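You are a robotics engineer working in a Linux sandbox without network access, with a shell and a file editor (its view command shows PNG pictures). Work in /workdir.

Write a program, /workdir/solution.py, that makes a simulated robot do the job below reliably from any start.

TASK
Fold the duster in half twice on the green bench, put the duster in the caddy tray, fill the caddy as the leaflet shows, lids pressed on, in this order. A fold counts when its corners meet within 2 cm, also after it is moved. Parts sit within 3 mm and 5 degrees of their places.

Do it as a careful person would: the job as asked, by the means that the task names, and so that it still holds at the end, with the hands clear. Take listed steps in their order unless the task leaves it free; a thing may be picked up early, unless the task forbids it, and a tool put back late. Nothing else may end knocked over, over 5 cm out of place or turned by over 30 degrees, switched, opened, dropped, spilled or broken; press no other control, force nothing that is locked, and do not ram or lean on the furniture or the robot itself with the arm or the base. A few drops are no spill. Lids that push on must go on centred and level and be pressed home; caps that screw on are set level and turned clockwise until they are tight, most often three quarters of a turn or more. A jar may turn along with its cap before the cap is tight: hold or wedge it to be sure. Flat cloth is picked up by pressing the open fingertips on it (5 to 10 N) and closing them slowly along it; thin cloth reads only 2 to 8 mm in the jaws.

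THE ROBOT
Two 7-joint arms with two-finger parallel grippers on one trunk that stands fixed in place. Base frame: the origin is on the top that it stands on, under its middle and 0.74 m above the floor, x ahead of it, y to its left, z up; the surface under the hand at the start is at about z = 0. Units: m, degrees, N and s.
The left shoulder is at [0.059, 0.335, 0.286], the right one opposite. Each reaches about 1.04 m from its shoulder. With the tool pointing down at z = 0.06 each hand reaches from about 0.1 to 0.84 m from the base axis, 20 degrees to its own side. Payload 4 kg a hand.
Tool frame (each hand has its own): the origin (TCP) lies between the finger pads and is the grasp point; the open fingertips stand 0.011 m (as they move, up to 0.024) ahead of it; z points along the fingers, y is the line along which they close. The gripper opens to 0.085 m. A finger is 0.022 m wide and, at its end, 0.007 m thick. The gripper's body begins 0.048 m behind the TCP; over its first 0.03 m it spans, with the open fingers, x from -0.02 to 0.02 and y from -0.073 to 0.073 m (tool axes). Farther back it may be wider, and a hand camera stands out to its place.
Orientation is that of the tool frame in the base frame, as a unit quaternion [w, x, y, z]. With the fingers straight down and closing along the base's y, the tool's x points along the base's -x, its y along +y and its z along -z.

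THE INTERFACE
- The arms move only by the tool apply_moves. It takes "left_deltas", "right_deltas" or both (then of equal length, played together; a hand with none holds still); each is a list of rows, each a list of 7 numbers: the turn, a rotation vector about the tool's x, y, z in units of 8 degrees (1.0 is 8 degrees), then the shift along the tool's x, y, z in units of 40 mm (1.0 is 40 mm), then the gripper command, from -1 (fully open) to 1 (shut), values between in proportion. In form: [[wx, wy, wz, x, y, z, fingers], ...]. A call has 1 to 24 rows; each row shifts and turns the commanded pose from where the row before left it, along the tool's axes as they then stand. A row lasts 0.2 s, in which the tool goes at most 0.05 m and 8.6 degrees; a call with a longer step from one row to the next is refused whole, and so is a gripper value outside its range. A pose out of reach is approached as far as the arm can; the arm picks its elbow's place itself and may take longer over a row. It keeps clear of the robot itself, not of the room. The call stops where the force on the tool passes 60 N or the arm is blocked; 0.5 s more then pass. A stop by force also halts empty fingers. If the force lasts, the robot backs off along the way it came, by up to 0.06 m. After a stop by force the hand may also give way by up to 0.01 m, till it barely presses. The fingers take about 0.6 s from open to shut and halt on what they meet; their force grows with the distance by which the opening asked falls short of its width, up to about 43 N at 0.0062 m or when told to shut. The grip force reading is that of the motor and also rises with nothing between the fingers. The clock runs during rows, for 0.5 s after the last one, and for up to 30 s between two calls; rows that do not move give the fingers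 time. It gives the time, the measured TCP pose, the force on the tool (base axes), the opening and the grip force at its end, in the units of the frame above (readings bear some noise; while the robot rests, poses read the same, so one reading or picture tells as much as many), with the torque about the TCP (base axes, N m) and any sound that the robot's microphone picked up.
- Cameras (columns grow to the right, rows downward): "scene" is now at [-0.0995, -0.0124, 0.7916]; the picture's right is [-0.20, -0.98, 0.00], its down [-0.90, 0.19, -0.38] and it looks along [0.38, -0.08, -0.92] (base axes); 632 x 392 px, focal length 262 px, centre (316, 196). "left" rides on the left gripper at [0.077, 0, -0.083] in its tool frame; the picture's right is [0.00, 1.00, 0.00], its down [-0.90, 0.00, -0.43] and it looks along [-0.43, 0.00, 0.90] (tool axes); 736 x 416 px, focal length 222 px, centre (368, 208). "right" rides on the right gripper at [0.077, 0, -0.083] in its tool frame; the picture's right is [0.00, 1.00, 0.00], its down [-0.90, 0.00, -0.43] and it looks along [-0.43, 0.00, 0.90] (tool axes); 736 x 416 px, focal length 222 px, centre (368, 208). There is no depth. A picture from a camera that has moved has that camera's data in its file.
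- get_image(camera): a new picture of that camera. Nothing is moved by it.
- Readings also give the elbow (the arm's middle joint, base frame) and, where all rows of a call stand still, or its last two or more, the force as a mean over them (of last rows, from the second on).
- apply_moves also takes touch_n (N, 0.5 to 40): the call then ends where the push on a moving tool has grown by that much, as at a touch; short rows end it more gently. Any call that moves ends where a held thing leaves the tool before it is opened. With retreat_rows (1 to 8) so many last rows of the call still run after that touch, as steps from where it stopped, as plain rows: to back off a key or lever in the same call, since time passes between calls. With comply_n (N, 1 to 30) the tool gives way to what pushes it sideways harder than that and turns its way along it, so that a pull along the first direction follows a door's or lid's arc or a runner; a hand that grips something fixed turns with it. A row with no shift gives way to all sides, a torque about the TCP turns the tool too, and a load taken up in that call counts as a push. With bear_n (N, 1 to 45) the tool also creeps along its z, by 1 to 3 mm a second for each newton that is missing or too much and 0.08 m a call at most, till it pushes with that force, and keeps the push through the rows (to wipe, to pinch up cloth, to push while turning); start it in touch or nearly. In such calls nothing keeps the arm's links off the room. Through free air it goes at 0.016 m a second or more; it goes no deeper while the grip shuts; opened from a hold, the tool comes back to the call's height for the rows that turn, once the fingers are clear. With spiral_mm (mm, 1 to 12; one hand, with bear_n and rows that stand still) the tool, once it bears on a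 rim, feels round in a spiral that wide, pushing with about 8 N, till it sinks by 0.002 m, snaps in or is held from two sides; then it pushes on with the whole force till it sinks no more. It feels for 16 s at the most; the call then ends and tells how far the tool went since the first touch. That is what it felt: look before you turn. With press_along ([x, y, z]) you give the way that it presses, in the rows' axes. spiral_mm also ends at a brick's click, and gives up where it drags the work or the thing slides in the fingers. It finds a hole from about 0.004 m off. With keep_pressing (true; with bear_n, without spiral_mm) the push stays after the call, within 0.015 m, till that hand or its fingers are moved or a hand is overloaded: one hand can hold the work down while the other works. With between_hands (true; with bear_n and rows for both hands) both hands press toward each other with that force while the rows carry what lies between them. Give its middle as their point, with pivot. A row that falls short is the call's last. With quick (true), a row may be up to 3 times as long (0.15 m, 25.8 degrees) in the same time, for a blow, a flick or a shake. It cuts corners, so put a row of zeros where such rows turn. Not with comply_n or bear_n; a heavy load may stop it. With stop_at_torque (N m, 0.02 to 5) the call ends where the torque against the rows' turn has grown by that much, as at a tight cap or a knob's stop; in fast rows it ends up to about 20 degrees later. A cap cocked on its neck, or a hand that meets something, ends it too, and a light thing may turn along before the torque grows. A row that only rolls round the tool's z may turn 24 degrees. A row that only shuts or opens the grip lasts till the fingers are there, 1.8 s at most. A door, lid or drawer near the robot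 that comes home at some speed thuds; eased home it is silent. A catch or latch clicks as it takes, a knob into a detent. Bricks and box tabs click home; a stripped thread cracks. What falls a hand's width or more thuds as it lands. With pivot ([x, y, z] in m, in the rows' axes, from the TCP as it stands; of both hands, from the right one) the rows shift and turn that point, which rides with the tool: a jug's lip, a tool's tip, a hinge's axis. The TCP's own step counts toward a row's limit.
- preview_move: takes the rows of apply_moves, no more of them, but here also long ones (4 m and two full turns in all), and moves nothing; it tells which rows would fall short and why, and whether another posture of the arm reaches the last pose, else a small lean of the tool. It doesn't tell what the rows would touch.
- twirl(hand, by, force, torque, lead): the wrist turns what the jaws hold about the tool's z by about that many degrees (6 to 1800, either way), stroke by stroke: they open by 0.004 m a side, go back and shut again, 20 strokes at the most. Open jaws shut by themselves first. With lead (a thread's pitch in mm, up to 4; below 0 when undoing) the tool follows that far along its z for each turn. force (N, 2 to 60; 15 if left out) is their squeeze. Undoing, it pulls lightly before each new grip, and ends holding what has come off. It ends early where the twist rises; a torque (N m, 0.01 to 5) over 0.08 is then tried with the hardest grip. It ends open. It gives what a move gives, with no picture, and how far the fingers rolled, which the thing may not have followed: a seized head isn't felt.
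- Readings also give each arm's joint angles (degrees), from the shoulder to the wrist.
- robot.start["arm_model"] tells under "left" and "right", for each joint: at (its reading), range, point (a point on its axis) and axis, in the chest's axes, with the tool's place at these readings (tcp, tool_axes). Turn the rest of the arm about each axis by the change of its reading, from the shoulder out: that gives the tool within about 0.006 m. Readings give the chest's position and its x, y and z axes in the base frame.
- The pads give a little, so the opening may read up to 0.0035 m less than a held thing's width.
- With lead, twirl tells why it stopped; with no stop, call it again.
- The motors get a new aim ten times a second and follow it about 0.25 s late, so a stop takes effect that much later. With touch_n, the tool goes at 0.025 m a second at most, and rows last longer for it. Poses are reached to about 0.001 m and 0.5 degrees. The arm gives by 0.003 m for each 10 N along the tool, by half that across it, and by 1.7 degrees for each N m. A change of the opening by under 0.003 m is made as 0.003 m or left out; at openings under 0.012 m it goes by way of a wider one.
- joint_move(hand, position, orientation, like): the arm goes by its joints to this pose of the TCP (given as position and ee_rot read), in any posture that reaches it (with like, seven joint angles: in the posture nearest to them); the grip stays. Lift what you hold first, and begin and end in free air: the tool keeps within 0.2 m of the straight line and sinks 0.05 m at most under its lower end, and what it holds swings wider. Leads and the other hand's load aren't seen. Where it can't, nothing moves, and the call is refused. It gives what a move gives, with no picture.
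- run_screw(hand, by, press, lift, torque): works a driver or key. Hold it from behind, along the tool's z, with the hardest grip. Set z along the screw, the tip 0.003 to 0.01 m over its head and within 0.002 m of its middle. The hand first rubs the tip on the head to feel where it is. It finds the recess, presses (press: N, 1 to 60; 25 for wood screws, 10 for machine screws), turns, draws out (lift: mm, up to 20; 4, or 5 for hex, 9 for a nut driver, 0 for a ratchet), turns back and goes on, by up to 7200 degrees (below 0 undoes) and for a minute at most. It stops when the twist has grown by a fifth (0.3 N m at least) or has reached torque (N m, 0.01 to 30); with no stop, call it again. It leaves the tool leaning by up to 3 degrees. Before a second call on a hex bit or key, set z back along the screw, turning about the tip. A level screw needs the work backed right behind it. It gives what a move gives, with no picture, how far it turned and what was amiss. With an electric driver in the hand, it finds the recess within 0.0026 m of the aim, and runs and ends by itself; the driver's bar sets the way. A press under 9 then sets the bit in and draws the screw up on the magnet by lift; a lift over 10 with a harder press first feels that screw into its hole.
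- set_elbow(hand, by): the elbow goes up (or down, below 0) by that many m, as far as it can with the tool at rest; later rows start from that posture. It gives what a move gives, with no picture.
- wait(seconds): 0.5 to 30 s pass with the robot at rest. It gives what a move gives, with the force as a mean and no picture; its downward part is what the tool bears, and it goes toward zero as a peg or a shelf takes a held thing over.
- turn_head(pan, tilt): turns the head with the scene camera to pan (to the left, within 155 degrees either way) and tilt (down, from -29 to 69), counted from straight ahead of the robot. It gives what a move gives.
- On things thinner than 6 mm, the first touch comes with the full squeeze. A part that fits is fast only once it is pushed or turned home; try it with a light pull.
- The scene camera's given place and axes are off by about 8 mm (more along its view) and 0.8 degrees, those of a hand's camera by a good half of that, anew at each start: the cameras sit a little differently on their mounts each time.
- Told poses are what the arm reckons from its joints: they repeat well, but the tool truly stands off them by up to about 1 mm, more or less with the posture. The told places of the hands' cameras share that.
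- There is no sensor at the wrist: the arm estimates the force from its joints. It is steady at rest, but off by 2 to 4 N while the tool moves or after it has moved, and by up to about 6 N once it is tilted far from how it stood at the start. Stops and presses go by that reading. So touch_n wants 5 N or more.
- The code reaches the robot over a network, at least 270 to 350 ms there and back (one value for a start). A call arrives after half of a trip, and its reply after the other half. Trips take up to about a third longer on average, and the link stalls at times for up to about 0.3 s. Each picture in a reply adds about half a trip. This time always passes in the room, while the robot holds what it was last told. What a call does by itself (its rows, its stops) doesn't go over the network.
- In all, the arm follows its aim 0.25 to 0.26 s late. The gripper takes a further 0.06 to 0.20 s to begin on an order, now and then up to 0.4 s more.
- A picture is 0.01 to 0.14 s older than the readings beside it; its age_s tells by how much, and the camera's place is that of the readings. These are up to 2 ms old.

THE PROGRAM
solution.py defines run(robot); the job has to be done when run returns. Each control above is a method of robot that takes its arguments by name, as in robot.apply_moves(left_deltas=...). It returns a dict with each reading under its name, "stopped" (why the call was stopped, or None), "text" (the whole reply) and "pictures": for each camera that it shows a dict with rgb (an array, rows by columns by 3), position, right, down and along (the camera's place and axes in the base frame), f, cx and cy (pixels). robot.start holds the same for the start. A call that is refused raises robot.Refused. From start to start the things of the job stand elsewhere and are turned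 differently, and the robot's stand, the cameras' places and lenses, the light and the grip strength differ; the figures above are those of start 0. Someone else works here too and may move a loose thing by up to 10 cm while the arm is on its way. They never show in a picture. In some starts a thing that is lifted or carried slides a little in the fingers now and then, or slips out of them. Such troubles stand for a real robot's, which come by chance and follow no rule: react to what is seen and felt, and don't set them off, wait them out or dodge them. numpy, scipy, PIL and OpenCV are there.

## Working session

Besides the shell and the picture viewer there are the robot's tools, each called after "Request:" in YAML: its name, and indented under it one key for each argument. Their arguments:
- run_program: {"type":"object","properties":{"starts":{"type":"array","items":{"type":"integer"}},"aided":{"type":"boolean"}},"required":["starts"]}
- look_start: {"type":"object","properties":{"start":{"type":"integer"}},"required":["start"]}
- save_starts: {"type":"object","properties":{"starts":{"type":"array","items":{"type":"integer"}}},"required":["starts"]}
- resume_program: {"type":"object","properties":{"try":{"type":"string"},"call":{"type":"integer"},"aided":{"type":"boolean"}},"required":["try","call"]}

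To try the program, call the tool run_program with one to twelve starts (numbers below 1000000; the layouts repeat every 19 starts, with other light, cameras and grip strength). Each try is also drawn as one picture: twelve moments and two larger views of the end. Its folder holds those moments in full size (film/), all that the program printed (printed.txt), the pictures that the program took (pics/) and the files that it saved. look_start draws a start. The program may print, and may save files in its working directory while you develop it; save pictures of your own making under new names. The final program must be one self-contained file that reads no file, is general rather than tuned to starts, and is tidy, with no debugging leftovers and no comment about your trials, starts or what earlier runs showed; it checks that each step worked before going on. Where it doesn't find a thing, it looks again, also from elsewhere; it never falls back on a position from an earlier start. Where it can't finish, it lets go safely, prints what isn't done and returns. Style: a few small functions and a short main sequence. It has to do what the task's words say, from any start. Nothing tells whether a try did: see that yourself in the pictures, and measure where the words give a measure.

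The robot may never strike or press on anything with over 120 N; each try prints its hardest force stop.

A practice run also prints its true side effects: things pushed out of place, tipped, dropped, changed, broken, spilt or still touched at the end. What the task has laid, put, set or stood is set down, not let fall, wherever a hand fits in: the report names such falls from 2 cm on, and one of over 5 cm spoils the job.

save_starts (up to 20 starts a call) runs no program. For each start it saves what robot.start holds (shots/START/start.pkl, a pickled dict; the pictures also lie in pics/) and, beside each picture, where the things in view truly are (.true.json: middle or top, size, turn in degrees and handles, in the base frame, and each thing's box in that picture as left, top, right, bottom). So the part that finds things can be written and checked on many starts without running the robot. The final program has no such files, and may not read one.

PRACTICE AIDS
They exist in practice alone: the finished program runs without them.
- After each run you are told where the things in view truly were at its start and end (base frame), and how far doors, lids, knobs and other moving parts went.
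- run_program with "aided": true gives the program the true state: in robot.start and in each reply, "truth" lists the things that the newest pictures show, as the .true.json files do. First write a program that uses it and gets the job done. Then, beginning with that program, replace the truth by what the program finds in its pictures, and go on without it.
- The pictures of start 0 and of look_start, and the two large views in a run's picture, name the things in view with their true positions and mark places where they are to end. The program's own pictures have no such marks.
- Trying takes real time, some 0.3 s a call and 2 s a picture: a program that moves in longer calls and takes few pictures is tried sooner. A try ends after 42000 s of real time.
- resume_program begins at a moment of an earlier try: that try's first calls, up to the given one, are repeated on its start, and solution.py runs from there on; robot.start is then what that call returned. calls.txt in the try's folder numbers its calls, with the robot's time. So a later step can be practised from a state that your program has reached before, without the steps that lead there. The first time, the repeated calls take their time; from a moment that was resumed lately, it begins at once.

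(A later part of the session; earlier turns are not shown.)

Request:
resume_program:
  try: "110_start514"
  call: 380
  aided: true

```text
start 514: the program ran to its end; ended at 901 s after 34 calls; force stops 0; side effects: none; picture: runs/117_start514/film.png
truly, at the start (base frame, m): duster middle [0.391, 0.361, 0.022], its own corners [[0.322, 0.299, 0.005], [0.308, 0.387, 0.001], [0.439, 0.337, 0.025], [0.438, 0.268, 0.001]], 20% lying open; green bench top [0.325, -0.135, 0.0], turned 90.0 degrees; caddy tray top [0.365, -0.078, 0.018], turned 90.0 degrees; small oil bottle middle [0.414, -0.489, 0.015], turned 2.0 degrees; small cleaner bottle middle [0.264, -0.383, 0.053], turned -104.0 degrees; small cream bottle middle [0.31, -0.395, 0.053], turned -90.0 degrees; polish tin middle [0.184, 0.043, 0.021], turned -31.0 degrees; polish tin middle [0.175, -0.051, 0.026], turned -46.0 degrees; shine brush middle [0.185, -0.407, 0.028], turned -102.0 degrees; polish knob middle [0.26, -0.432, 0.035], turned 76.0 degrees; polish lid middle [0.192, -0.315, 0.017], turned -172.0 degrees; polish lid middle [0.178, -0.169, 0.017], turned -65.0 degrees; caddy leaflet middle [0.593, -0.259, 0.133], turned -90.0 degrees; care caddy middle [0.365, -0.157, 0.026], turned -90.0 degrees; caddy board middle [0.315, -0.205, 0.006], turned -90.0 degrees
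truly, at the end (base frame, m): duster middle [0.313, 0.144, 0.012], its own corners [[0.224, 0.125, 0.001], [0.216, 0.192, 0.008], [0.268, 0.242, 0.001], [0.303, 0.219, 0.001]], 29% lying open; green bench top [0.325, -0.135, 0.0], turned 90.0 degrees; caddy tray top [0.365, -0.078, 0.018], turned 90.0 degrees; small cleaner bottle middle [0.264, -0.383, 0.053], turned -104.0 degrees; small cream bottle middle [0.31, -0.395, 0.053], turned -90.0 degrees; polish tin middle [0.184, 0.043, 0.021], turned -31.0 degrees; polish tin middle [0.175, -0.051, 0.026], turned -46.0 degrees; shine brush middle [0.185, -0.407, 0.028], turned -102.0 degrees; polish knob middle [0.26, -0.432, 0.035], turned 76.0 degrees; polish lid middle [0.192, -0.315, 0.017], turned -172.0 degrees; polish lid middle [0.178, -0.169, 0.017], turned -65.0 degrees; care caddy middle [0.365, -0.157, 0.026], turned -90.0 degrees; caddy board middle [0.315, -0.205, 0.006], turned -90.0 degrees; caddy leaflet middle [0.593, -0.259, 0.133], turned -90.0 degrees
truly, parts that move: brown mailer right inner wall turns from 90 (shut) to 0 (open) degrees: 0 at the start, 0 to 0 on the way, 0 at the end; brown mailer right wall top turns from 90 (shut) to 0 (open) degrees: 0 at the start, 0 to 0 on the way, 0 at the end; brown mailer right outer wall turns from 90 (shut) to 0 (open) degrees: -0 at the start, -0 to -0 on the way, -0 at the end; brown mailer right back ear turns from 90 (shut) to 0 (open) degrees: 0 at the start, 0 to 0 on the way, 0 at the end
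```

```bash
cd /workdir && cat runs/117_start514/log.txt; N=12 python3 dev/strip.py 4 117_start514
```

```text
[    0]   leans [4, 8]
[    1]     # start 1 0 [244,244] u [148,-147,-146,147] v [18,21,24,25] z [1,3,4,5] tip [557,564]
[   55]   shut 6 [(0.0052, 7)]
[   58]     # rshut 7 846 [456,52] u [149,-146,-145,148] v [9,6,7,13] z [1,4,5,5] tip [506,13]
[   81]     # pull 11 850 [344,32] u [144,-145,-142,140] v [4,6,7,8] z [1,4,5,5] tip [506,76]
[   88]     # pull 13 851 [344,32] u [138,-137,-134,135] v [3,2,4,6] z [1,4,5,5] tip [506,152]
[   90] ACT dent46
[  101]     # down 17 855 [344,32] u [138,-135,-133,135] v [3,2,4,6] z [1,4,5,5] tip [138,155]
[  101] [[-704,708,-50],[706,706,57],[76,5,-997]]
[  148]     # o 19 867 [196,32] u [138,-131,-128,135] v [3,6,7,6] z [1,4,4,5] tip [141,153]
[  178]     # o 21 875 [76,32] u [138,-126,-119,135] v [3,9,12,6] z [1,4,4,5] tip [140,153]
[  189]     # o 23 877 [20,32] u [137,-123,-114,135] v [4,12,16,6] z [1,4,4,5] tip [140,153]
[  204]     # lifted 26 881 [20,32] u [137,-124,-115,135] v [4,12,17,6] z [1,4,4,5] tip [196,202]
[  237]     hung 29 [0.002, 0.0032] [[9,-67,1],[-26,-33,1],[-21,23,52],[49,10,52]]
[  266]     laid 31 [0.002, 0.0028] [[-158,-83,1],[-162,-19,7],[-113,29,1],[-76,10,1]]
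[  283] GAP 125 [[-44,-117,1],[-52,-50,8],[0,0,1],[35,-23,1]]
```

View /workdir/v/a.png

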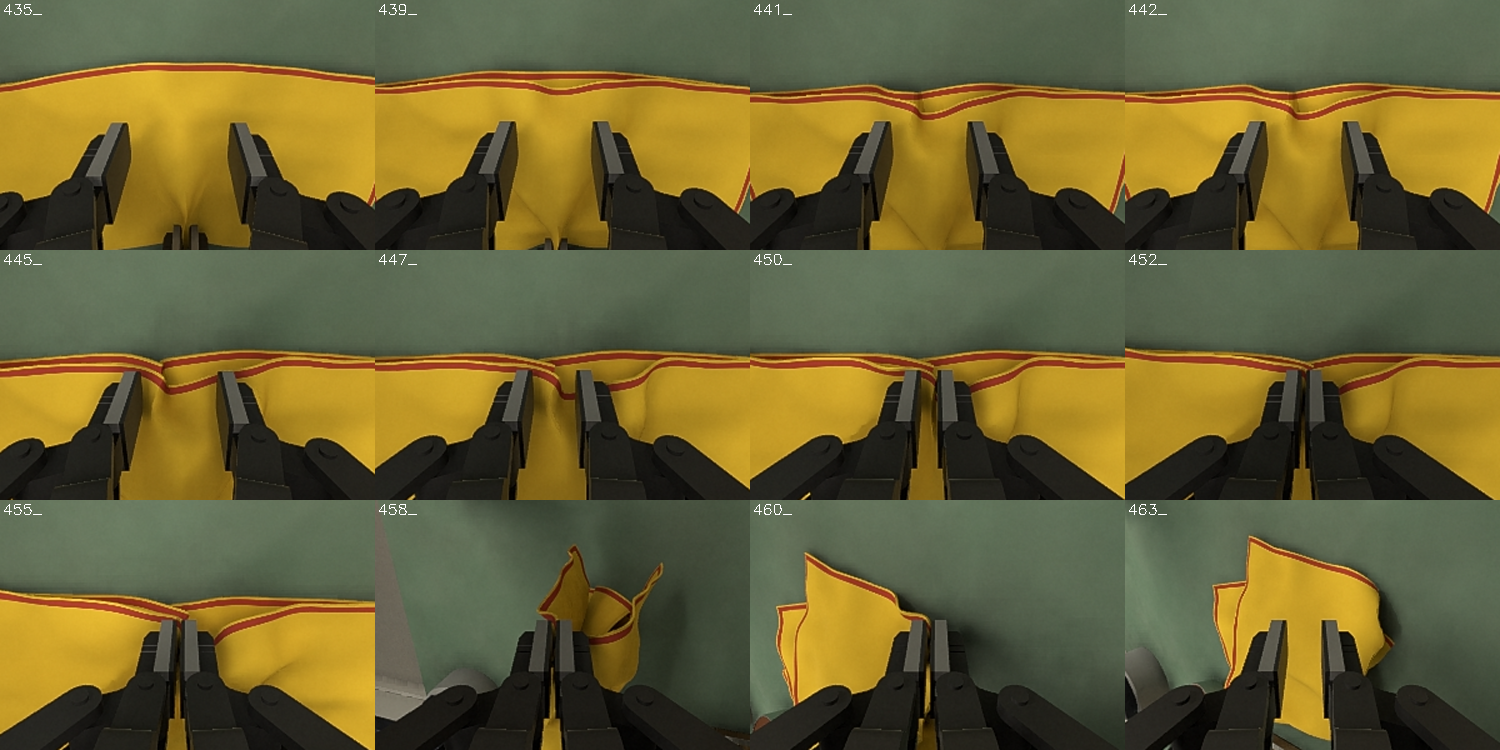

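```bash
cd /workdir && cat > dev/exp42.py <<'EOF'
def main(robot):
    rig,view=resumed(robot,514); grips,up,down,off,end=second(rig,view)
    left, right = (apply(grips[hand], Z * fingertip(0)) for hand in HANDS)
    back = unit(right - left)
    tipped = about(right, spun(20, np.cross(Z, back))) @ grips["right"]
    rig.glide({"left": [shifted(grips["left"], 0.05 * Z)]}, 0.05)
    shut_on(rig, ["right"], on_top(rig, ["right"], 7))
    rig.jaws({"left": 0.045})
    for lift,pull in ((.015,0),(.03,.008),(.04,.014),(.05,.02)):
        rig.glide({"right": [shifted(tipped, lift * Z + pull * back)]}, 0.05); pins(rig,'pull',grips)
        dent(look(rig, "left"), left + pull * back, -back)
    pull=.004
    rig.glide({"left": [shifted(grips["left"], 0.018 * Z + pull * back)]}, 0.05); pins(rig,'down',grips)
    for o in (.024,.012,0):
        with suppress(Slipped): rig.jaws({"left": o}, 4)
        pins(rig,'o',grips)
    rig.play({"left": [[0] * 6 + [1]]})
    carry(rig, stepped(grips, 0.04 * Z + .01 * back), 0.05); pins(rig,'lifted',grips)
    lay(rig,up,down,off); rig.robot.get_image(camera='left'); C,t=tc(rig); log('GAP',mm(norm(C[:,None]-C).max()),mm(C-C[2]*[1,1,0]))
EOF
bash dev/build.sh dev/notes.py dev/exp40.py dev/exp42.py; grep -h "ACT G\|L 4\|TROUBLE" runs/109*/log.txt | cut -c1-150 | head -60; for r in 105_start241 106_start494 109_start234; do grep -n "def take_both_layers" -A 22 runs/$r/solution.py | tail -19; done
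```

```text
DUPLICATES ['run']
[ 1539] VIEW 262 t 656 L 4 [345,315] [147,153,147,150] w 1 hem 8 open 0.26 GAP 15 [[3,3,6],[14,0,1],[0,0,1],[-1,0,3]]
[ 1572] VIEW 265 t 673 L 4 [343,317] [152,156,146,150] w 1 hem 9 open 0.27 GAP 14 [[4,7,6],[13,-1,1],[0,0,1],[-1,1,3]]
[ 1593] VIEW 239 t 615 L 4 [342,316] [150,158,147,150] w 1 hem 9 open 0.28 GAP 17 [[6,7,4],[17,3,1],[0,0,3],[0,2,5]]
[ 1515] VIEW 248 t 624 L 4 [343,315] [148,156,147,151] w 2 hem 7 open 0.26 GAP 16 [[4,5,4],[16,3,1],[0,0,1],[1,2,2]]
[ 1076] TROUBLE stopped in row 4 (left hand): the held thing left the tool; the commanded pose is now the measured one
[ 1583] VIEW 283 t 678 L 4 [343,316] [148,154,148,150] w 1 hem 9 open 0.27 GAP 17 [[1,2,5],[16,-3,1],[0,0,1],[-1,-1,3]]
[  924] TROUBLE stopped in row 5 (right hand): the held thing left the tool; the commanded pose is now the measured one
[ 1448] VIEW 230 t 587 L 4 [343,317] [148,157,148,150] w 1 hem 10 open 0.27 GAP 21 [[7,5,5],[20,3,1],[0,0,1],[0,-2,3]]
[ 1549] VIEW 245 t 622 L 4 [343,314] [147,154,147,149] w 1 hem 8 open 0.26 GAP 16 [[4,3,5],[16,1,1],[0,0,1],[0,-1,3]]
[ 1595] VIEW 246 t 628 L 4 [343,317] [148,155,146,149] w 1 hem 7 open 0.27 GAP 14 [[4,4,6],[14,-2,1],[0,0,1],[1,3,3]]
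[ 1616] VIEW 232 t 631 L 4 [342,316] [148,155,146,149] w 2 hem 7 open 0.27 GAP 18 [[2,4,4],[16,0,1],[0,0,1],[-2,-1,3]]
2259-    shut_on(rig, ["right"], on_top(rig, ["right"], 7))
2260-    rig.jaws({"left": EX['lo']/1000})
2261-    rig.glide({'right':[at('right',EX['up'],EX['tilt'])]},.05); pins(rig,'up',grips)
2262-    if EX['zip']:
2263-        inw=norm(d)*1000-48; zz=EX['zz']
2264-        rig.glide({'left':[at('left',50,-8,inw-12),at('left',zz+3,-8,inw)]},.05)
2265-        rig.jaws({'left':EX['zip']/1000},5); pins(rig,'in',grips)
2266-        with suppress(Slipped): rig.glide({'left':[at('left',zz)],'right':[at('right',zz)]},.03)
2267-        rig.glide({'left':[at('left',zz)],'right':[at('right',zz)]},.03); pins(rig,'slid',grips)
2268-        rig.jaws({'left':0},4); rig.play({'left':[[0]*6+[1]]})
2269-    else:
2270-        if not EX['hold']: rig.glide({'right':[at('right',3)]},.05); pins(rig,'arch',grips)
2271-        rig.glide({'left':[at('left',EX['zz'])]},.05)
2272-        if EX['f']: shut_on(rig, ["left"], on_top(rig, ["left"], EX['f']))
2273-        else: rig.jaws({'left':0},10); rig.play({'left':[[0]*6+[1]]})
2274-    rig.glide({h:[at(h,20)] for h in HANDS},.05); pins(rig,'lifted',grips)
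2275-def halving2(rig, tips, end, angle, d):
2276-    middle, line, back = tips.mean(axis=0), tips[0] - tips[1], heading(angle + 90)
2277-    start, close, turned = end + 0.19 * back, norm(line) < 0.135, norm(line) * heading(angle)
1959-    left, right = (apply(grips[hand], Z * fingertip(0)) for hand in HANDS)
1960-    tipped = about(right, spun(20, unit(np.cross(left - right, Z)))) @ grips["right"]
1961-    rig.glide({"left": [shifted(grips["left"], 0.05 * Z)]}, 0.05)
1962-    shut_on(rig, ["right"], on_top(rig, ["right"], 7))
1963-    rig.glide({"right": [shifted(tipped, 0.015 * Z)]}, 0.05)
1964-    for height in (0.0045, 0.003, 0.0015):
1965-        with suppress(Slipped):
1966-            rig.jaws({"left": 0.06})
1967-            rig.glide({"left": [shifted(grips["left"], height * Z)]}, 0.05)
1968-            rig.jaws({"left": 0}, 10)
1969-            rig.play({"left": [[0] * 6 + [1]]})
1970-            log('ACT G' + mm([height * 10, rig.width('left') * 10, rig.width('right') * 10]))
1971-            if rig.width("left") > 0.003:
1972-                return carry(rig, stepped(grips, 0.02 * Z), 0.05)
1973-    raise Trouble("the fingers do not hold both layers of the duster")
1974-
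1975-
1976-def fold_again(rig, view):
1977-    """Fold the doubled duster across."""
2263-    shut_on(rig, ["right"], on_top(rig, ["right"], 7))
2264-    rig.jaws({"left": EX['lo']/1000})
2265-    rig.glide({'right':[at('right',EX['up'],EX['tilt'])]},.05); pins(rig,'up',grips)
2266-    rig.glide({'left':[at('left',EX['zz'])]},.05)
2267-    with suppress(Trouble):
2268-        if EX['f']: shut_on(rig, ["left"], on_top(rig, ["left"], EX['f']))
2269-        else: rig.jaws({'left':0},10); rig.play({'left':[[0]*6+[1]]})
2270-    with suppress(Trouble): rig.glide({h:[at(h,12)] for h in HANDS},.05)
2271-    pins(rig,'lifted',grips)
2272-def pull_flat(rig, view):
2273-    ends = (view.quad + np.roll(view.quad, -1, axis=0))[np.argsort(view.size)[:2]] / 2
2274-    line = (ends[0]-ends[1])*np.sign((ends[0]-ends[1])[1]); way=unit(line); span=norm(line)-0.05-2*view.hem_depth
2275-    start, end = holding(rig, [abreast(view.middle, 0.001, (span + pull) * way, close=False) for pull in (0, SIDE-norm(line)+2*view.hem_depth)])
2276-    come_down(rig, view, start, [end], 0)
2277-    log('ACT W')
2278-    wipe(rig, end, 0.02)
2279-    return view.middle
2280-def fold_again(rig, view):
2281-    todo=pop()
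```

Request:
resume_program:
  try: "110_start514"
  call: 380
  aided: true

```text
start 514: the program ran to its end; ended at 929 s after 38 calls; force stops 0; side effects: none; picture: runs/118_start514/film.png
truly, at the start (base frame, m): duster middle [0.391, 0.361, 0.022], its own corners [[0.322, 0.299, 0.005], [0.308, 0.387, 0.001], [0.439, 0.337, 0.025], [0.438, 0.268, 0.001]], 20% lying open; green bench top [0.325, -0.135, 0.0], turned 90.0 degrees; caddy tray top [0.365, -0.078, 0.018], turned 90.0 degrees; small oil bottle middle [0.414, -0.489, 0.015], turned 2.0 degrees; small cleaner bottle middle [0.264, -0.383, 0.053], turned -104.0 degrees; small cream bottle middle [0.31, -0.395, 0.053], turned -90.0 degrees; polish tin middle [0.184, 0.043, 0.021], turned -31.0 degrees; polish tin middle [0.175, -0.051, 0.026], turned -46.0 degrees; shine brush middle [0.185, -0.407, 0.028], turned -102.0 degrees; polish knob middle [0.26, -0.432, 0.035], turned 76.0 degrees; polish lid middle [0.192, -0.315, 0.017], turned -172.0 degrees; polish lid middle [0.178, -0.169, 0.017], turned -65.0 degrees; caddy leaflet middle [0.593, -0.259, 0.133], turned -90.0 degrees; care caddy middle [0.365, -0.157, 0.026], turned -90.0 degrees; caddy board middle [0.315, -0.205, 0.006], turned -90.0 degrees
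truly, at the end (base frame, m): duster middle [0.312, 0.145, 0.012], its own corners [[0.219, 0.186, 0.008], [0.21, 0.179, 0.023], [0.279, 0.219, 0.002], [0.282, 0.223, 0.001]], 26% lying open; green bench top [0.325, -0.135, 0.0], turned 90.0 degrees; caddy tray top [0.365, -0.078, 0.018], turned 90.0 degrees; small cleaner bottle middle [0.264, -0.383, 0.053], turned -104.0 degrees; small cream bottle middle [0.31, -0.395, 0.053], turned -90.0 degrees; polish tin middle [0.184, 0.043, 0.021], turned -31.0 degrees; polish tin middle [0.175, -0.051, 0.026], turned -46.0 degrees; shine brush middle [0.185, -0.407, 0.028], turned -102.0 degrees; polish knob middle [0.26, -0.432, 0.035], turned 76.0 degrees; polish lid middle [0.192, -0.315, 0.017], turned -172.0 degrees; polish lid middle [0.178, -0.169, 0.017], turned -65.0 degrees; care caddy middle [0.365, -0.157, 0.026], turned -90.0 degrees; caddy board middle [0.315, -0.205, 0.006], turned -90.0 degrees; caddy leaflet middle [0.593, -0.259, 0.133], turned -90.0 degrees
truly, parts that move: brown mailer right inner wall turns from 90 (shut) to 0 (open) degrees: 0 at the start, 0 to 0 on the way, 0 at the end; brown mailer right wall top turns from 90 (shut) to 0 (open) degrees: 0 at the start, 0 to 0 on the way, 0 at the end; brown mailer right outer wall turns from 90 (shut) to 0 (open) degrees: -0 at the start, -0 to -0 on the way, -0 at the end; brown mailer right back ear turns from 90 (shut) to 0 (open) degrees: 0 at the start, 0 to 0 on the way, 0 at the end
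```

```bash
cd /workdir && cat runs/118_start514/log.txt; N=16 python3 dev/strip.py 4 118_start514
```

```text
[    0]   leans [4, 8]
[    1]     # start 1 0 [244,244] u [148,-147,-146,147] v [18,21,24,25] z [1,3,4,5] tip [557,564]
[   59]   shut 6 [(0.0052, 7)]
[   78]     # pull 9 849 [456,32] u [144,-145,-142,141] v [4,6,7,8] z [1,4,5,5] tip [506,75]
[   81] ACT dent20
[   90]     # pull 12 851 [456,32] u [134,-135,-132,130] v [0,0,1,4] z [1,4,5,5] tip [505,305]
[   92] ACT dent66
[   99]     # pull 15 854 [456,32] u [127,-128,-126,123] v [-4,-5,-3,-1] z [1,4,5,5] tip [505,405]
[  101] ACT dent117
[  108]     # pull 18 856 [456,32] u [118,-120,-116,115] v [-9,-11,-8,-5] z [1,5,5,5] tip [505,488]
[  110] ACT dent108
[  120]     # down 21 859 [456,32] u [118,-117,-114,115] v [-9,-11,-10,-5] z [1,5,5,5] tip [177,490]
[  183]     # o 23 876 [236,32] u [118,-114,-111,113] v [-9,-8,-7,-6] z [1,5,5,5] tip [180,488]
[  267]     # o 25 897 [116,32] u [118,-108,-104,113] v [-9,-4,-3,-6] z [1,5,5,5] tip [180,488]
[  293]     # o 27 905 [16,32] u [118,-104,-99,113] v [-9,-1,0,-6] z [1,4,5,6] tip [178,488]
[  308]     # lifted 30 908 [16,32] u [122,-102,-87,117] v [-9,0,9,-6] z [1,5,3,6] tip [407,396]
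[  341]     hung 33 [0.0016, 0.0028] [[1,-38,1],[-31,-41,2],[6,19,71],[46,0,47]]
[  371]     laid 35 [0.0016, 0.0028] [[-160,-24,8],[-169,-30,22],[-100,9,2],[-97,14,1]]
[  386] GAP 87 [[-60,-33,8],[-69,-40,23],[0,0,2],[3,4,1]]
```

View /workdir/v/a.png

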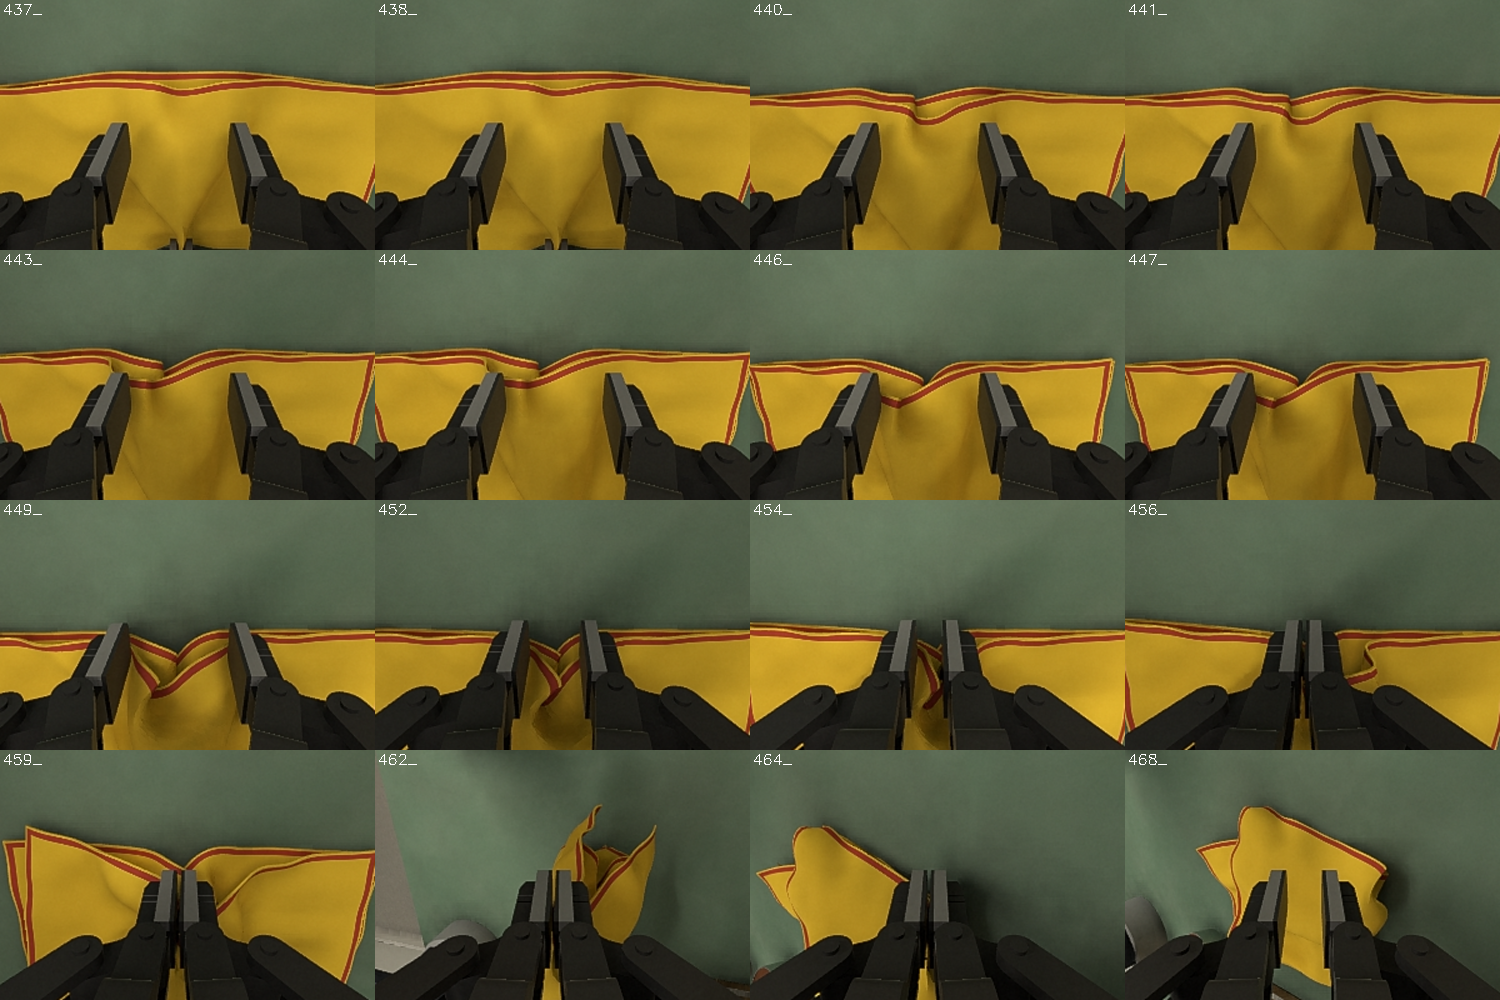

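```bash
cd /workdir && cat > dev/exp42.py <<'EOF'
def main(robot):
    rig,view=resumed(robot,514); grips,up,down,off,end=second(rig,view)
    left, right = (apply(grips[hand], Z * fingertip(0)) for hand in HANDS)
    back = unit(right - left)
    tipped = about(right, spun(20, np.cross(Z, back))) @ grips["right"]
    rig.glide({"left": [shifted(grips["left"], 0.05 * Z)]}, 0.05)
    shut_on(rig, ["right"], on_top(rig, ["right"], 7))
    rig.jaws({"left": 0.045})
    for lift,pull in ((.015,0),(.015,.004)):
        rig.glide({"right": [shifted(tipped, lift * Z + pull * back)]}, 0.05); pins(rig,'pull',grips)
    rig.robot.get_image(camera='right')
    f=on_top(rig,['left'],5)
    rig.glide({"left": [shifted(grips["left"], 0.004 * Z)]}, 0.05); pins(rig,'down',grips)
    rub(rig,['left'],.022,f); pins(rig,'o',grips)
    shut_on(rig,['left'],f); pins(rig,'o',grips)
    carry(rig, stepped(grips, 0.02 * Z), 0.05); pins(rig,'lifted',grips)
    lay(rig,up,down,off); rig.robot.get_image(camera='left'); C,t=tc(rig); log('GAP',mm(norm(C[:,None]-C).max()),mm(C-C[2]*[1,1,0]))
EOF
bash dev/build.sh dev/notes.py dev/exp40.py dev/exp42.py; grep -h "# up\|# lifted\|EX\|GAP" runs/109_start23[468]/log.txt runs/109_start24*/log.txt | cut -c1-150 | head -40
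```

```text
DUPLICATES ['run']
[  422] VIEW 121 t 247 L 2 [385,441] [149,297,149,293] w 1 hem 6 open 0.51 GAP [5,4] z[3,2,1,1]
[  479]     # up 135 [344,31] u [-143,138,140,-142] v [10,7,5,7] z [3,2,1,1]
[  622]     # lifted 140 [40,31] u [-134,129,134,-133] v [15,11,10,12] z [3,2,1,1]
[  735] VIEW 150 t 355 L 2 [392,439] [292,150,289,143] w 4 hem 6 open 0.51 GAP [3,3] z[3,3,1,1]
[  811]     # up 165 [595,59] u [-146,140,142,-145] v [15,12,14,13] z [3,3,1,1]
[  906]     # lifted 170 [37,59] u [-133,131,134,-134] v [23,18,19,21] z [3,3,1,1]
[  983] VIEW 180 t 447 L 2 [398,441] [292,147,290,143] w 3 hem 4 open 0.51 GAP [3,2] z[3,3,1,1]
[ 1072]     # up 195 [605,43] u [-142,141,144,-144] v [16,7,10,16] z [3,3,1,1]
[ 1166]     # lifted 200 [31,43] u [-132,132,134,-134] v [24,16,19,23] z [3,3,1,1]
[ 1257] VIEW 228 t 562 L 2 [407,443] [295,146,294,144] w 2 hem 4 open 0.52 GAP [4,2] z[3,3,1,1]
[ 1326]     # up 243 [601,53] u [-144,141,142,-143] v [16,9,11,15] z [3,3,1,1]
[ 1421]     # lifted 248 [37,53] u [-134,132,133,-134] v [23,17,20,23] z [3,3,1,1]
[ 1539] VIEW 262 t 656 L 4 [345,315] [147,153,147,150] w 1 hem 8 open 0.26 GAP 15 [[3,3,6],[14,0,1],[0,0,1],[-1,0,3]]
[  472] VIEW 142 t 299 L 2 [383,442] [297,147,293,149] w 1 hem 7 open 0.51 GAP [4,3] z[3,2,1,1]
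[  566]     # up 156 [344,28] u [-144,136,141,-142] v [9,4,7,9] z [3,3,1,1]
[  761]     # lifted 161 [53,28] u [-134,131,135,-133] v [16,8,11,15] z [3,3,1,1]
[  807] VIEW 171 t 405 L 2 [386,434] [146,295,145,287] w 3 hem 6 open 0.51 GAP [5,3] z[3,3,1,1]
[  901]     # up 186 [605,28] u [-143,142,145,-142] v [12,1,5,12] z [3,3,1,1]
[ 1059]     # lifted 191 [37,28] u [-133,131,135,-133] v [19,10,15,19] z [3,3,1,1]
[ 1123] VIEW 201 t 506 L 2 [391,432] [145,294,145,288] w 4 hem 6 open 0.51 GAP [6,2] z[3,3,1,1]
[ 1184]     # up 216 [605,53] u [-144,138,142,-143] v [16,11,15,16] z [3,3,1,1]
[ 1267]     # lifted 221 [37,53] u [-133,132,135,-132] v [25,16,21,24] z [3,3,1,1]
[ 1309] VIEW 231 t 582 L 2 [394,432] [294,145,287,144] w 4 hem 6 open 0.51 GAP [6,3] z[3,3,1,1]
[ 1389]     # up 246 [595,40] u [-143,139,143,-143] v [17,7,12,18] z [3,3,1,1]
[ 1478]     # lifted 251 [31,40] u [-132,130,134,-133] v [25,16,20,26] z [3,3,1,1]
[ 1572] VIEW 265 t 673 L 4 [343,317] [152,156,146,150] w 1 hem 9 open 0.27 GAP 14 [[4,7,6],[13,-1,1],[0,0,1],[-1,1,3]]
[  346] VIEW 98 t 189 L 2 [384,390] [294,149,295,147] w 1 hem 5 open 0.51 GAP [5,5] z[3,5,1,1]
[  422]     # up 112 [601,50] u [-144,139,141,-141] v [14,5,5,12] z [3,5,1,1]
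[  560]     # lifted 117 [40,50] u [-133,132,134,-131] v [23,13,12,20] z [3,5,1,1]
[  659] VIEW 127 t 289 L 2 [390,390] [286,145,293,145] w 2 hem 4 open 0.51 GAP [5,2] z[3,6,1,1]
[  735]     # up 142 [601,26] u [-142,139,139,-141] v [18,9,10,18] z [3,5,1,1]
[  848]     # lifted 147 [36,26] u [-131,131,133,-130] v [26,16,16,26] z [3,5,1,1]
[ 1008] VIEW 175 t 419 L 2 [394,387] [296,145,295,145] w 2 hem 4 open 0.52 GAP [4,2] z[3,5,1,1]
[ 1080]     # up 190 [343,40] u [-143,139,141,-141] v [19,11,13,18] z [3,5,1,1]
[ 1244]     # lifted 195 [43,40] u [-132,133,133,-131] v [24,16,18,24] z [3,4,1,1]
[ 1292] VIEW 205 t 514 L 2 [399,385] [294,145,287,147] w 3 hem 6 open 0.51 GAP [4,2] z[3,5,1,1]
[ 1375]     # up 220 [597,26] u [-142,140,140,-142] v [16,8,9,17] z [3,5,1,1]
[ 1507]     # lifted 225 [33,26] u [-130,130,132,-132] v [26,16,17,25] z [2,6,1,1]
[ 1593] VIEW 239 t 615 L 4 [342,316] [150,158,147,150] w 1 hem 9 open 0.28 GAP 17 [[6,7,4],[17,3,1],[0,0,3],[0,2,5]]
[  377] VIEW 107 t 227 L 2 [383,440] [293,148,294,150] w 1 hem 4 open 0.51 GAP [2,5] z[3,2,1,1]
```

Request:
resume_program:
  try: "110_start514"
  call: 380
  aided: true

```text
start 514: the program ran to its end; ended at 889 s after 29 calls; force stops 0; side effects: none; picture: runs/119_start514/film.png
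truly, at the start (base frame, m): duster middle [0.391, 0.361, 0.022], its own corners [[0.322, 0.299, 0.005], [0.308, 0.387, 0.001], [0.439, 0.337, 0.025], [0.438, 0.268, 0.001]], 20% lying open; green bench top [0.325, -0.135, 0.0], turned 90.0 degrees; caddy tray top [0.365, -0.078, 0.018], turned 90.0 degrees; small oil bottle middle [0.414, -0.489, 0.015], turned 2.0 degrees; small cleaner bottle middle [0.264, -0.383, 0.053], turned -104.0 degrees; small cream bottle middle [0.31, -0.395, 0.053], turned -90.0 degrees; polish tin middle [0.184, 0.043, 0.021], turned -31.0 degrees; polish tin middle [0.175, -0.051, 0.026], turned -46.0 degrees; shine brush middle [0.185, -0.407, 0.028], turned -102.0 degrees; polish knob middle [0.26, -0.432, 0.035], turned 76.0 degrees; polish lid middle [0.192, -0.315, 0.017], turned -172.0 degrees; polish lid middle [0.178, -0.169, 0.017], turned -65.0 degrees; caddy leaflet middle [0.593, -0.259, 0.133], turned -90.0 degrees; care caddy middle [0.365, -0.157, 0.026], turned -90.0 degrees; caddy board middle [0.315, -0.205, 0.006], turned -90.0 degrees
truly, at the end (base frame, m): duster middle [0.33, 0.163, 0.006], its own corners [[0.261, 0.24, 0.004], [0.277, 0.245, 0.007], [0.285, 0.25, 0.008], [0.29, 0.243, 0.001]], 27% lying open; green bench top [0.325, -0.135, 0.0], turned 90.0 degrees; caddy tray top [0.365, -0.078, 0.018], turned 90.0 degrees; small cleaner bottle middle [0.264, -0.383, 0.053], turned -104.0 degrees; small cream bottle middle [0.31, -0.395, 0.053], turned -90.0 degrees; polish tin middle [0.184, 0.043, 0.021], turned -31.0 degrees; polish tin middle [0.175, -0.051, 0.026], turned -46.0 degrees; shine brush middle [0.185, -0.407, 0.028], turned -102.0 degrees; polish knob middle [0.26, -0.432, 0.035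], turned 76.0 degrees; polish lid middle [0.192, -0.315, 0.017], turned -172.0 degrees; polish lid middle [0.178, -0.169, 0.017], turned -65.0 degrees; care caddy middle [0.365, -0.157, 0.026], turned -90.0 degrees; caddy board middle [0.315, -0.205, 0.006], turned -90.0 degrees; caddy leaflet middle [0.593, -0.259, 0.133], turned -90.0 degrees
truly, parts that move: brown mailer right inner wall turns from 90 (shut) to 0 (open) degrees: 0 at the start, 0 to 0 on the way, 0 at the end; brown mailer right wall top turns from 90 (shut) to 0 (open) degrees: 0 at the start, 0 to 0 on the way, 0 at the end; brown mailer right outer wall turns from 90 (shut) to 0 (open) degrees: -0 at the start, -0 to -0 on the way, -0 at the end; brown mailer right back ear turns from 90 (shut) to 0 (open) degrees: 0 at the start, 0 to 0 on the way, 0 at the end
```

```bash
cd /workdir && cat runs/119_start514/log.txt; N=9 python3 dev/strip.py 5 119_start514
```

```text
[    0]   leans [4, 8]
[    1]     # start 1 0 [244,244] u [148,-147,-146,147] v [18,21,24,25] z [1,3,4,5] tip [557,564]
[   68]   shut 6 [(0.0052, 7)]
[   85]     # pull 9 849 [456,48] u [143,-144,-142,141] v [5,5,7,8] z [1,4,5,5] tip [498,84]
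[   93]     # pull 11 850 [456,48] u [140,-140,-138,138] v [4,4,5,8] z [1,4,5,5] tip [498,156]
[  108]     # down 14 854 [456,48] u [140,-140,-138,137] v [4,4,6,8] z [1,4,5,5] tip [39,151]
[  127]     # o 16 857 [216,48] u [130,-126,-123,128] v [11,13,14,14] z [1,4,5,5] tip [24,151]
[  186]   shut 18 [(0.0072, 4)]
[  189]     # o 19 866 [72,48] u [125,-119,-116,120] v [14,19,20,18] z [1,4,5,6] tip [50,151]
[  205]     # lifted 21 869 [52,48] u [120,-114,-111,113] v [20,24,25,25] z [1,4,5,6] tip [183,204]
[  249]     hung 24 [0.0052, 0.0048] [[-8,22,34],[-24,22,50],[-25,31,55],[34,11,50]]
[  283]     laid 26 [0.0052, 0.0028] [[-125,29,2],[-113,34,6],[-113,35,8],[-94,34,1]]
[  304] GAP 29 [[-24,-10,4],[-8,-5,7],[0,0,8],[5,-7,1]]
```

View /workdir/v/a.png

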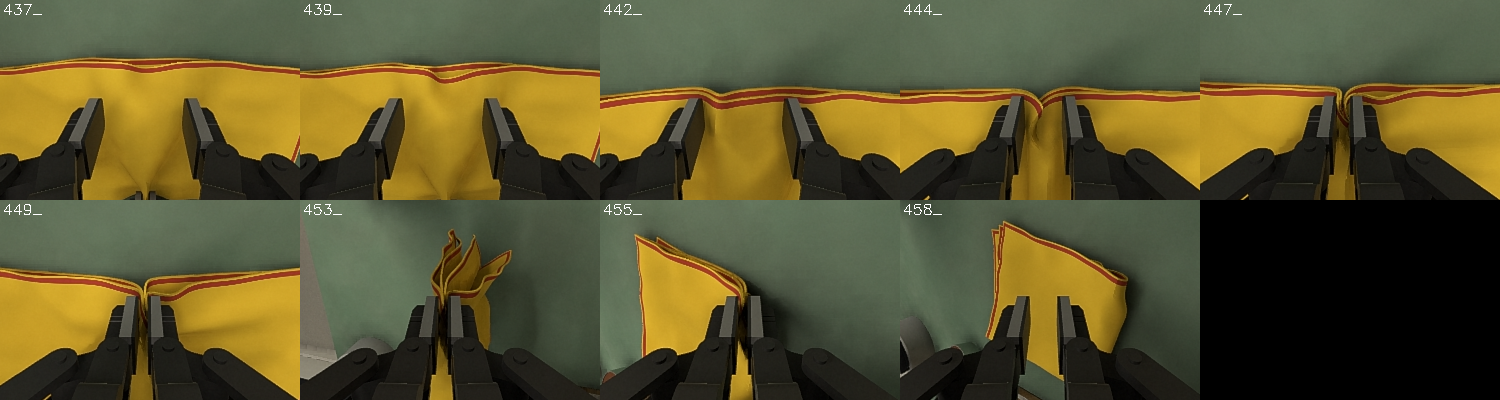

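```bash
cd /workdir && cat > dev/orient.py <<'EOF'
import glob,re,collections,sys,numpy as np
for f in sorted(glob.glob('/workdir/runs/*/log.txt')):
    r=f.split('/')[-2]
    if int(r[:3])<94: continue
    out=[]; prev=None
    for l in open(f):
        m=re.search(r'VIEW \d+ t \d+ L (\w+) ',l)
        if m:
            if m[1]=='2' and ' z[' in l: z=np.array(eval(l.split(' z')[-1])); out.append('top'+''.join(map(str,sorted(np.argsort(z)[2:]))))
            elif prev=='2' and 'GAP' in l: C=np.array(eval(l[l.index('[[',l.index('GAP')):])); out.append('GAP'+re.search(r'GAP (\d+)',l)[1]+':'+''.join(map(str,np.argsort(C[:,2]))))
            prev=m[1]
        m=re.search(r'# lifted.* u (\[.*?\])',l)
        if m: u=np.array(eval(m[1])); out.append(''.join('+-'[int(x<0)] for x in u)+str(np.ptp(abs(u))))
    if out: print(r,*out)
EOF
python3 dev/orient.py | awk '{s=$1; for(i=2;i<=NF;i++) if ($i!="top01") s=s" "$i; print s}' | sed 's/-++-/~/g' | cut -c1-110
```

```text
094_start190 GAP20:0123
094_start193 GAP16:1230
094_start211 GAP27:0123
094_start213
094_start214
094_start215
094_start218 GAP13:1230
094_start220 GAP110:1230
094_start223
094_start224 GAP14:1230
096_start226 top03
097_start228 GAP11:1230
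097_start229 GAP22:1203
097_start230 GAP12:1230
097_start231 GAP32:1230
097_start234 GAP28:1230
097_start235 GAP14:1230
097_start238 GAP11:1230
097_start242 GAP15:1230
097_start244 GAP18:1230
097_start245 GAP13:1230
097_start246 top13 GAP19:1230
099_start234
100_start234
101_start247 GAP12:1230
101_start248 top23 GAP22:1203
101_start250 top03 GAP18:1203
101_start251 GAP24:1230
101_start252 GAP12:1230
101_start253 GAP15:1230
101_start255 GAP36:0123
101_start256 GAP15:1230
101_start258 GAP13:1230
101_start259 top03 GAP19:0123
101_start260 GAP26:0123
101_start262 GAP15:1230
102_start209 ~20 GAP24:1230
102_start215 ~5
102_start217 ~13 GAP21:1230
102_start222 ~1 GAP7:1230
102_start228 ~7 GAP11:1230
102_start234 ~19 GAP34:0123
102_start236 ~7 GAP24:1203
102_start241 ~3 GAP13:1230
102_start247 ~2 GAP14:1230
102_start253 ~12 GAP31:1320
102_start255 ~4 GAP14:1230
102_start260 ~16 GAP29:0123
105_start228 ~37 GAP49:0123
105_start234 ~2 GAP12:1230
105_start236 ~4 GAP13:1230
105_start241 ~13 GAP35:0123
105_start243 ~7 GAP11:1230
105_start247 ~5 GAP13:1203
105_start252 top12 ~2 GAP12:1230
105_start253 ~5 GAP14:1230
105_start255 ~15 GAP15:1230
105_start256 ~4 GAP18:1230
105_start260 ~15
105_start262 ~2 GAP13:1023
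106_start494 GAP29:1203
106_start495 GAP33:1023
106_start496 GAP12:1230
106_start498 GAP12:1230
106_start501 GAP27:1203
106_start503 GAP12:1230
106_start504 GAP17:1230
106_start506 GAP17:1230
106_start508 GAP14:1230
106_start510 top23 GAP26:1203
106_start511 GAP14:1230
106_start512 GAP34:1203
107_start228 ~2 ~5 ~14
107_start234 ~12 ~11
107_start236 ~15 ~18 ~18 ~14 GAP20:1230
107_start238 ~2 ~2
107_start241 ~3 ~4
107_start242 ~2 ~5 ~14 ~3 GAP16:1230
107_start247 ~3 ~2
107_start253 ~16 top13 ~17 top12 ~20 ~18
107_start255 ~3 ~5 ~3 ~12
107_start257 ~3 ~15 ~22 ~17
107_start260 ~15 ~17 top02 ~19 top12 top13 ~20
107_start261 ~4 ~4 ~3 ~3 GAP18:1230
108_start228 GAP15:1203
108_start238 GAP15:1203
108_start241 top02 top02 top02 top02
108_start247 GAP16:1230
108_start253 GAP14:1230
108_start257
108_start260 GAP26:1203
108_start261 GAP26:0123
109_start234 ~5 ~3 ~2 ~2 GAP15:1230
109_start236 ~4 ~4 ~3 ~4 GAP14:1230
109_start238 ~3 ~3 ~2 ~2 GAP17:1203
109_start242 ~2 ~2 ~3 ~3 GAP16:1230
109_start247 ~2 ~3
109_start253 ~4 ~6 ~4 ~13
109_start255 ~4 ~2 ~2 ~3 GAP17:1230
109_start257 ~1 ~12
109_start261 ~17 ~4 ~3 ~5 GAP21:1230
109_start272 ~2 ~2 ~4 ~4 GAP16:1230
109_start274 ~5 ~4 ~4 ~2 GAP14:1230
109_start280 ~2 ~1 ~2 ~3 GAP18:1230
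112_start514 +--+53
113_start514 +--+15
115_start514 +--+29
116_start514 +--+24
117_start514 +--+22
118_start514 +--+35
119_start514 +--+9
```

```bash
cd /workdir/dev && cat > t_tray.py <<'EOF'
from useq import *
T=[]
for run in sys.argv[1:]:
    R=Run(run); O=list(overviews(R))[-2:]
    for n,V,P in O:
        im=top(V,P,.11,375); cv2.putText(im,f'{run[-3:]}:{n} {V.hem_depth*1000:.0f}',(2,12),0,.42,(255,255,255),1); T.append(im); print(run,n,mm(V.size),mm([V.hem_depth]))
cv2.imwrite('/workdir/v/a.png',np.vstack([np.hstack(T[i:i+4]) for i in range(0,len(T),4)]))
EOF
timeout 500 python3 t_tray.py 110_start516 110_start515 106_start510 101_start251
```

```text
110_start516 207 [149,155,148,151] [7]
110_start516 228 [159,158,148,146] [17]
110_start515 160 [150,152,145,150] [5]
110_start515 180 [153,158,148,147] [9]
106_start510 569 [292,285,292,294] [4]
106_start510 585 [289,286,293,295] [4]
101_start251 267 [149,152,145,150] [7]
101_start251 287 [157,161,147,150] [13]
```

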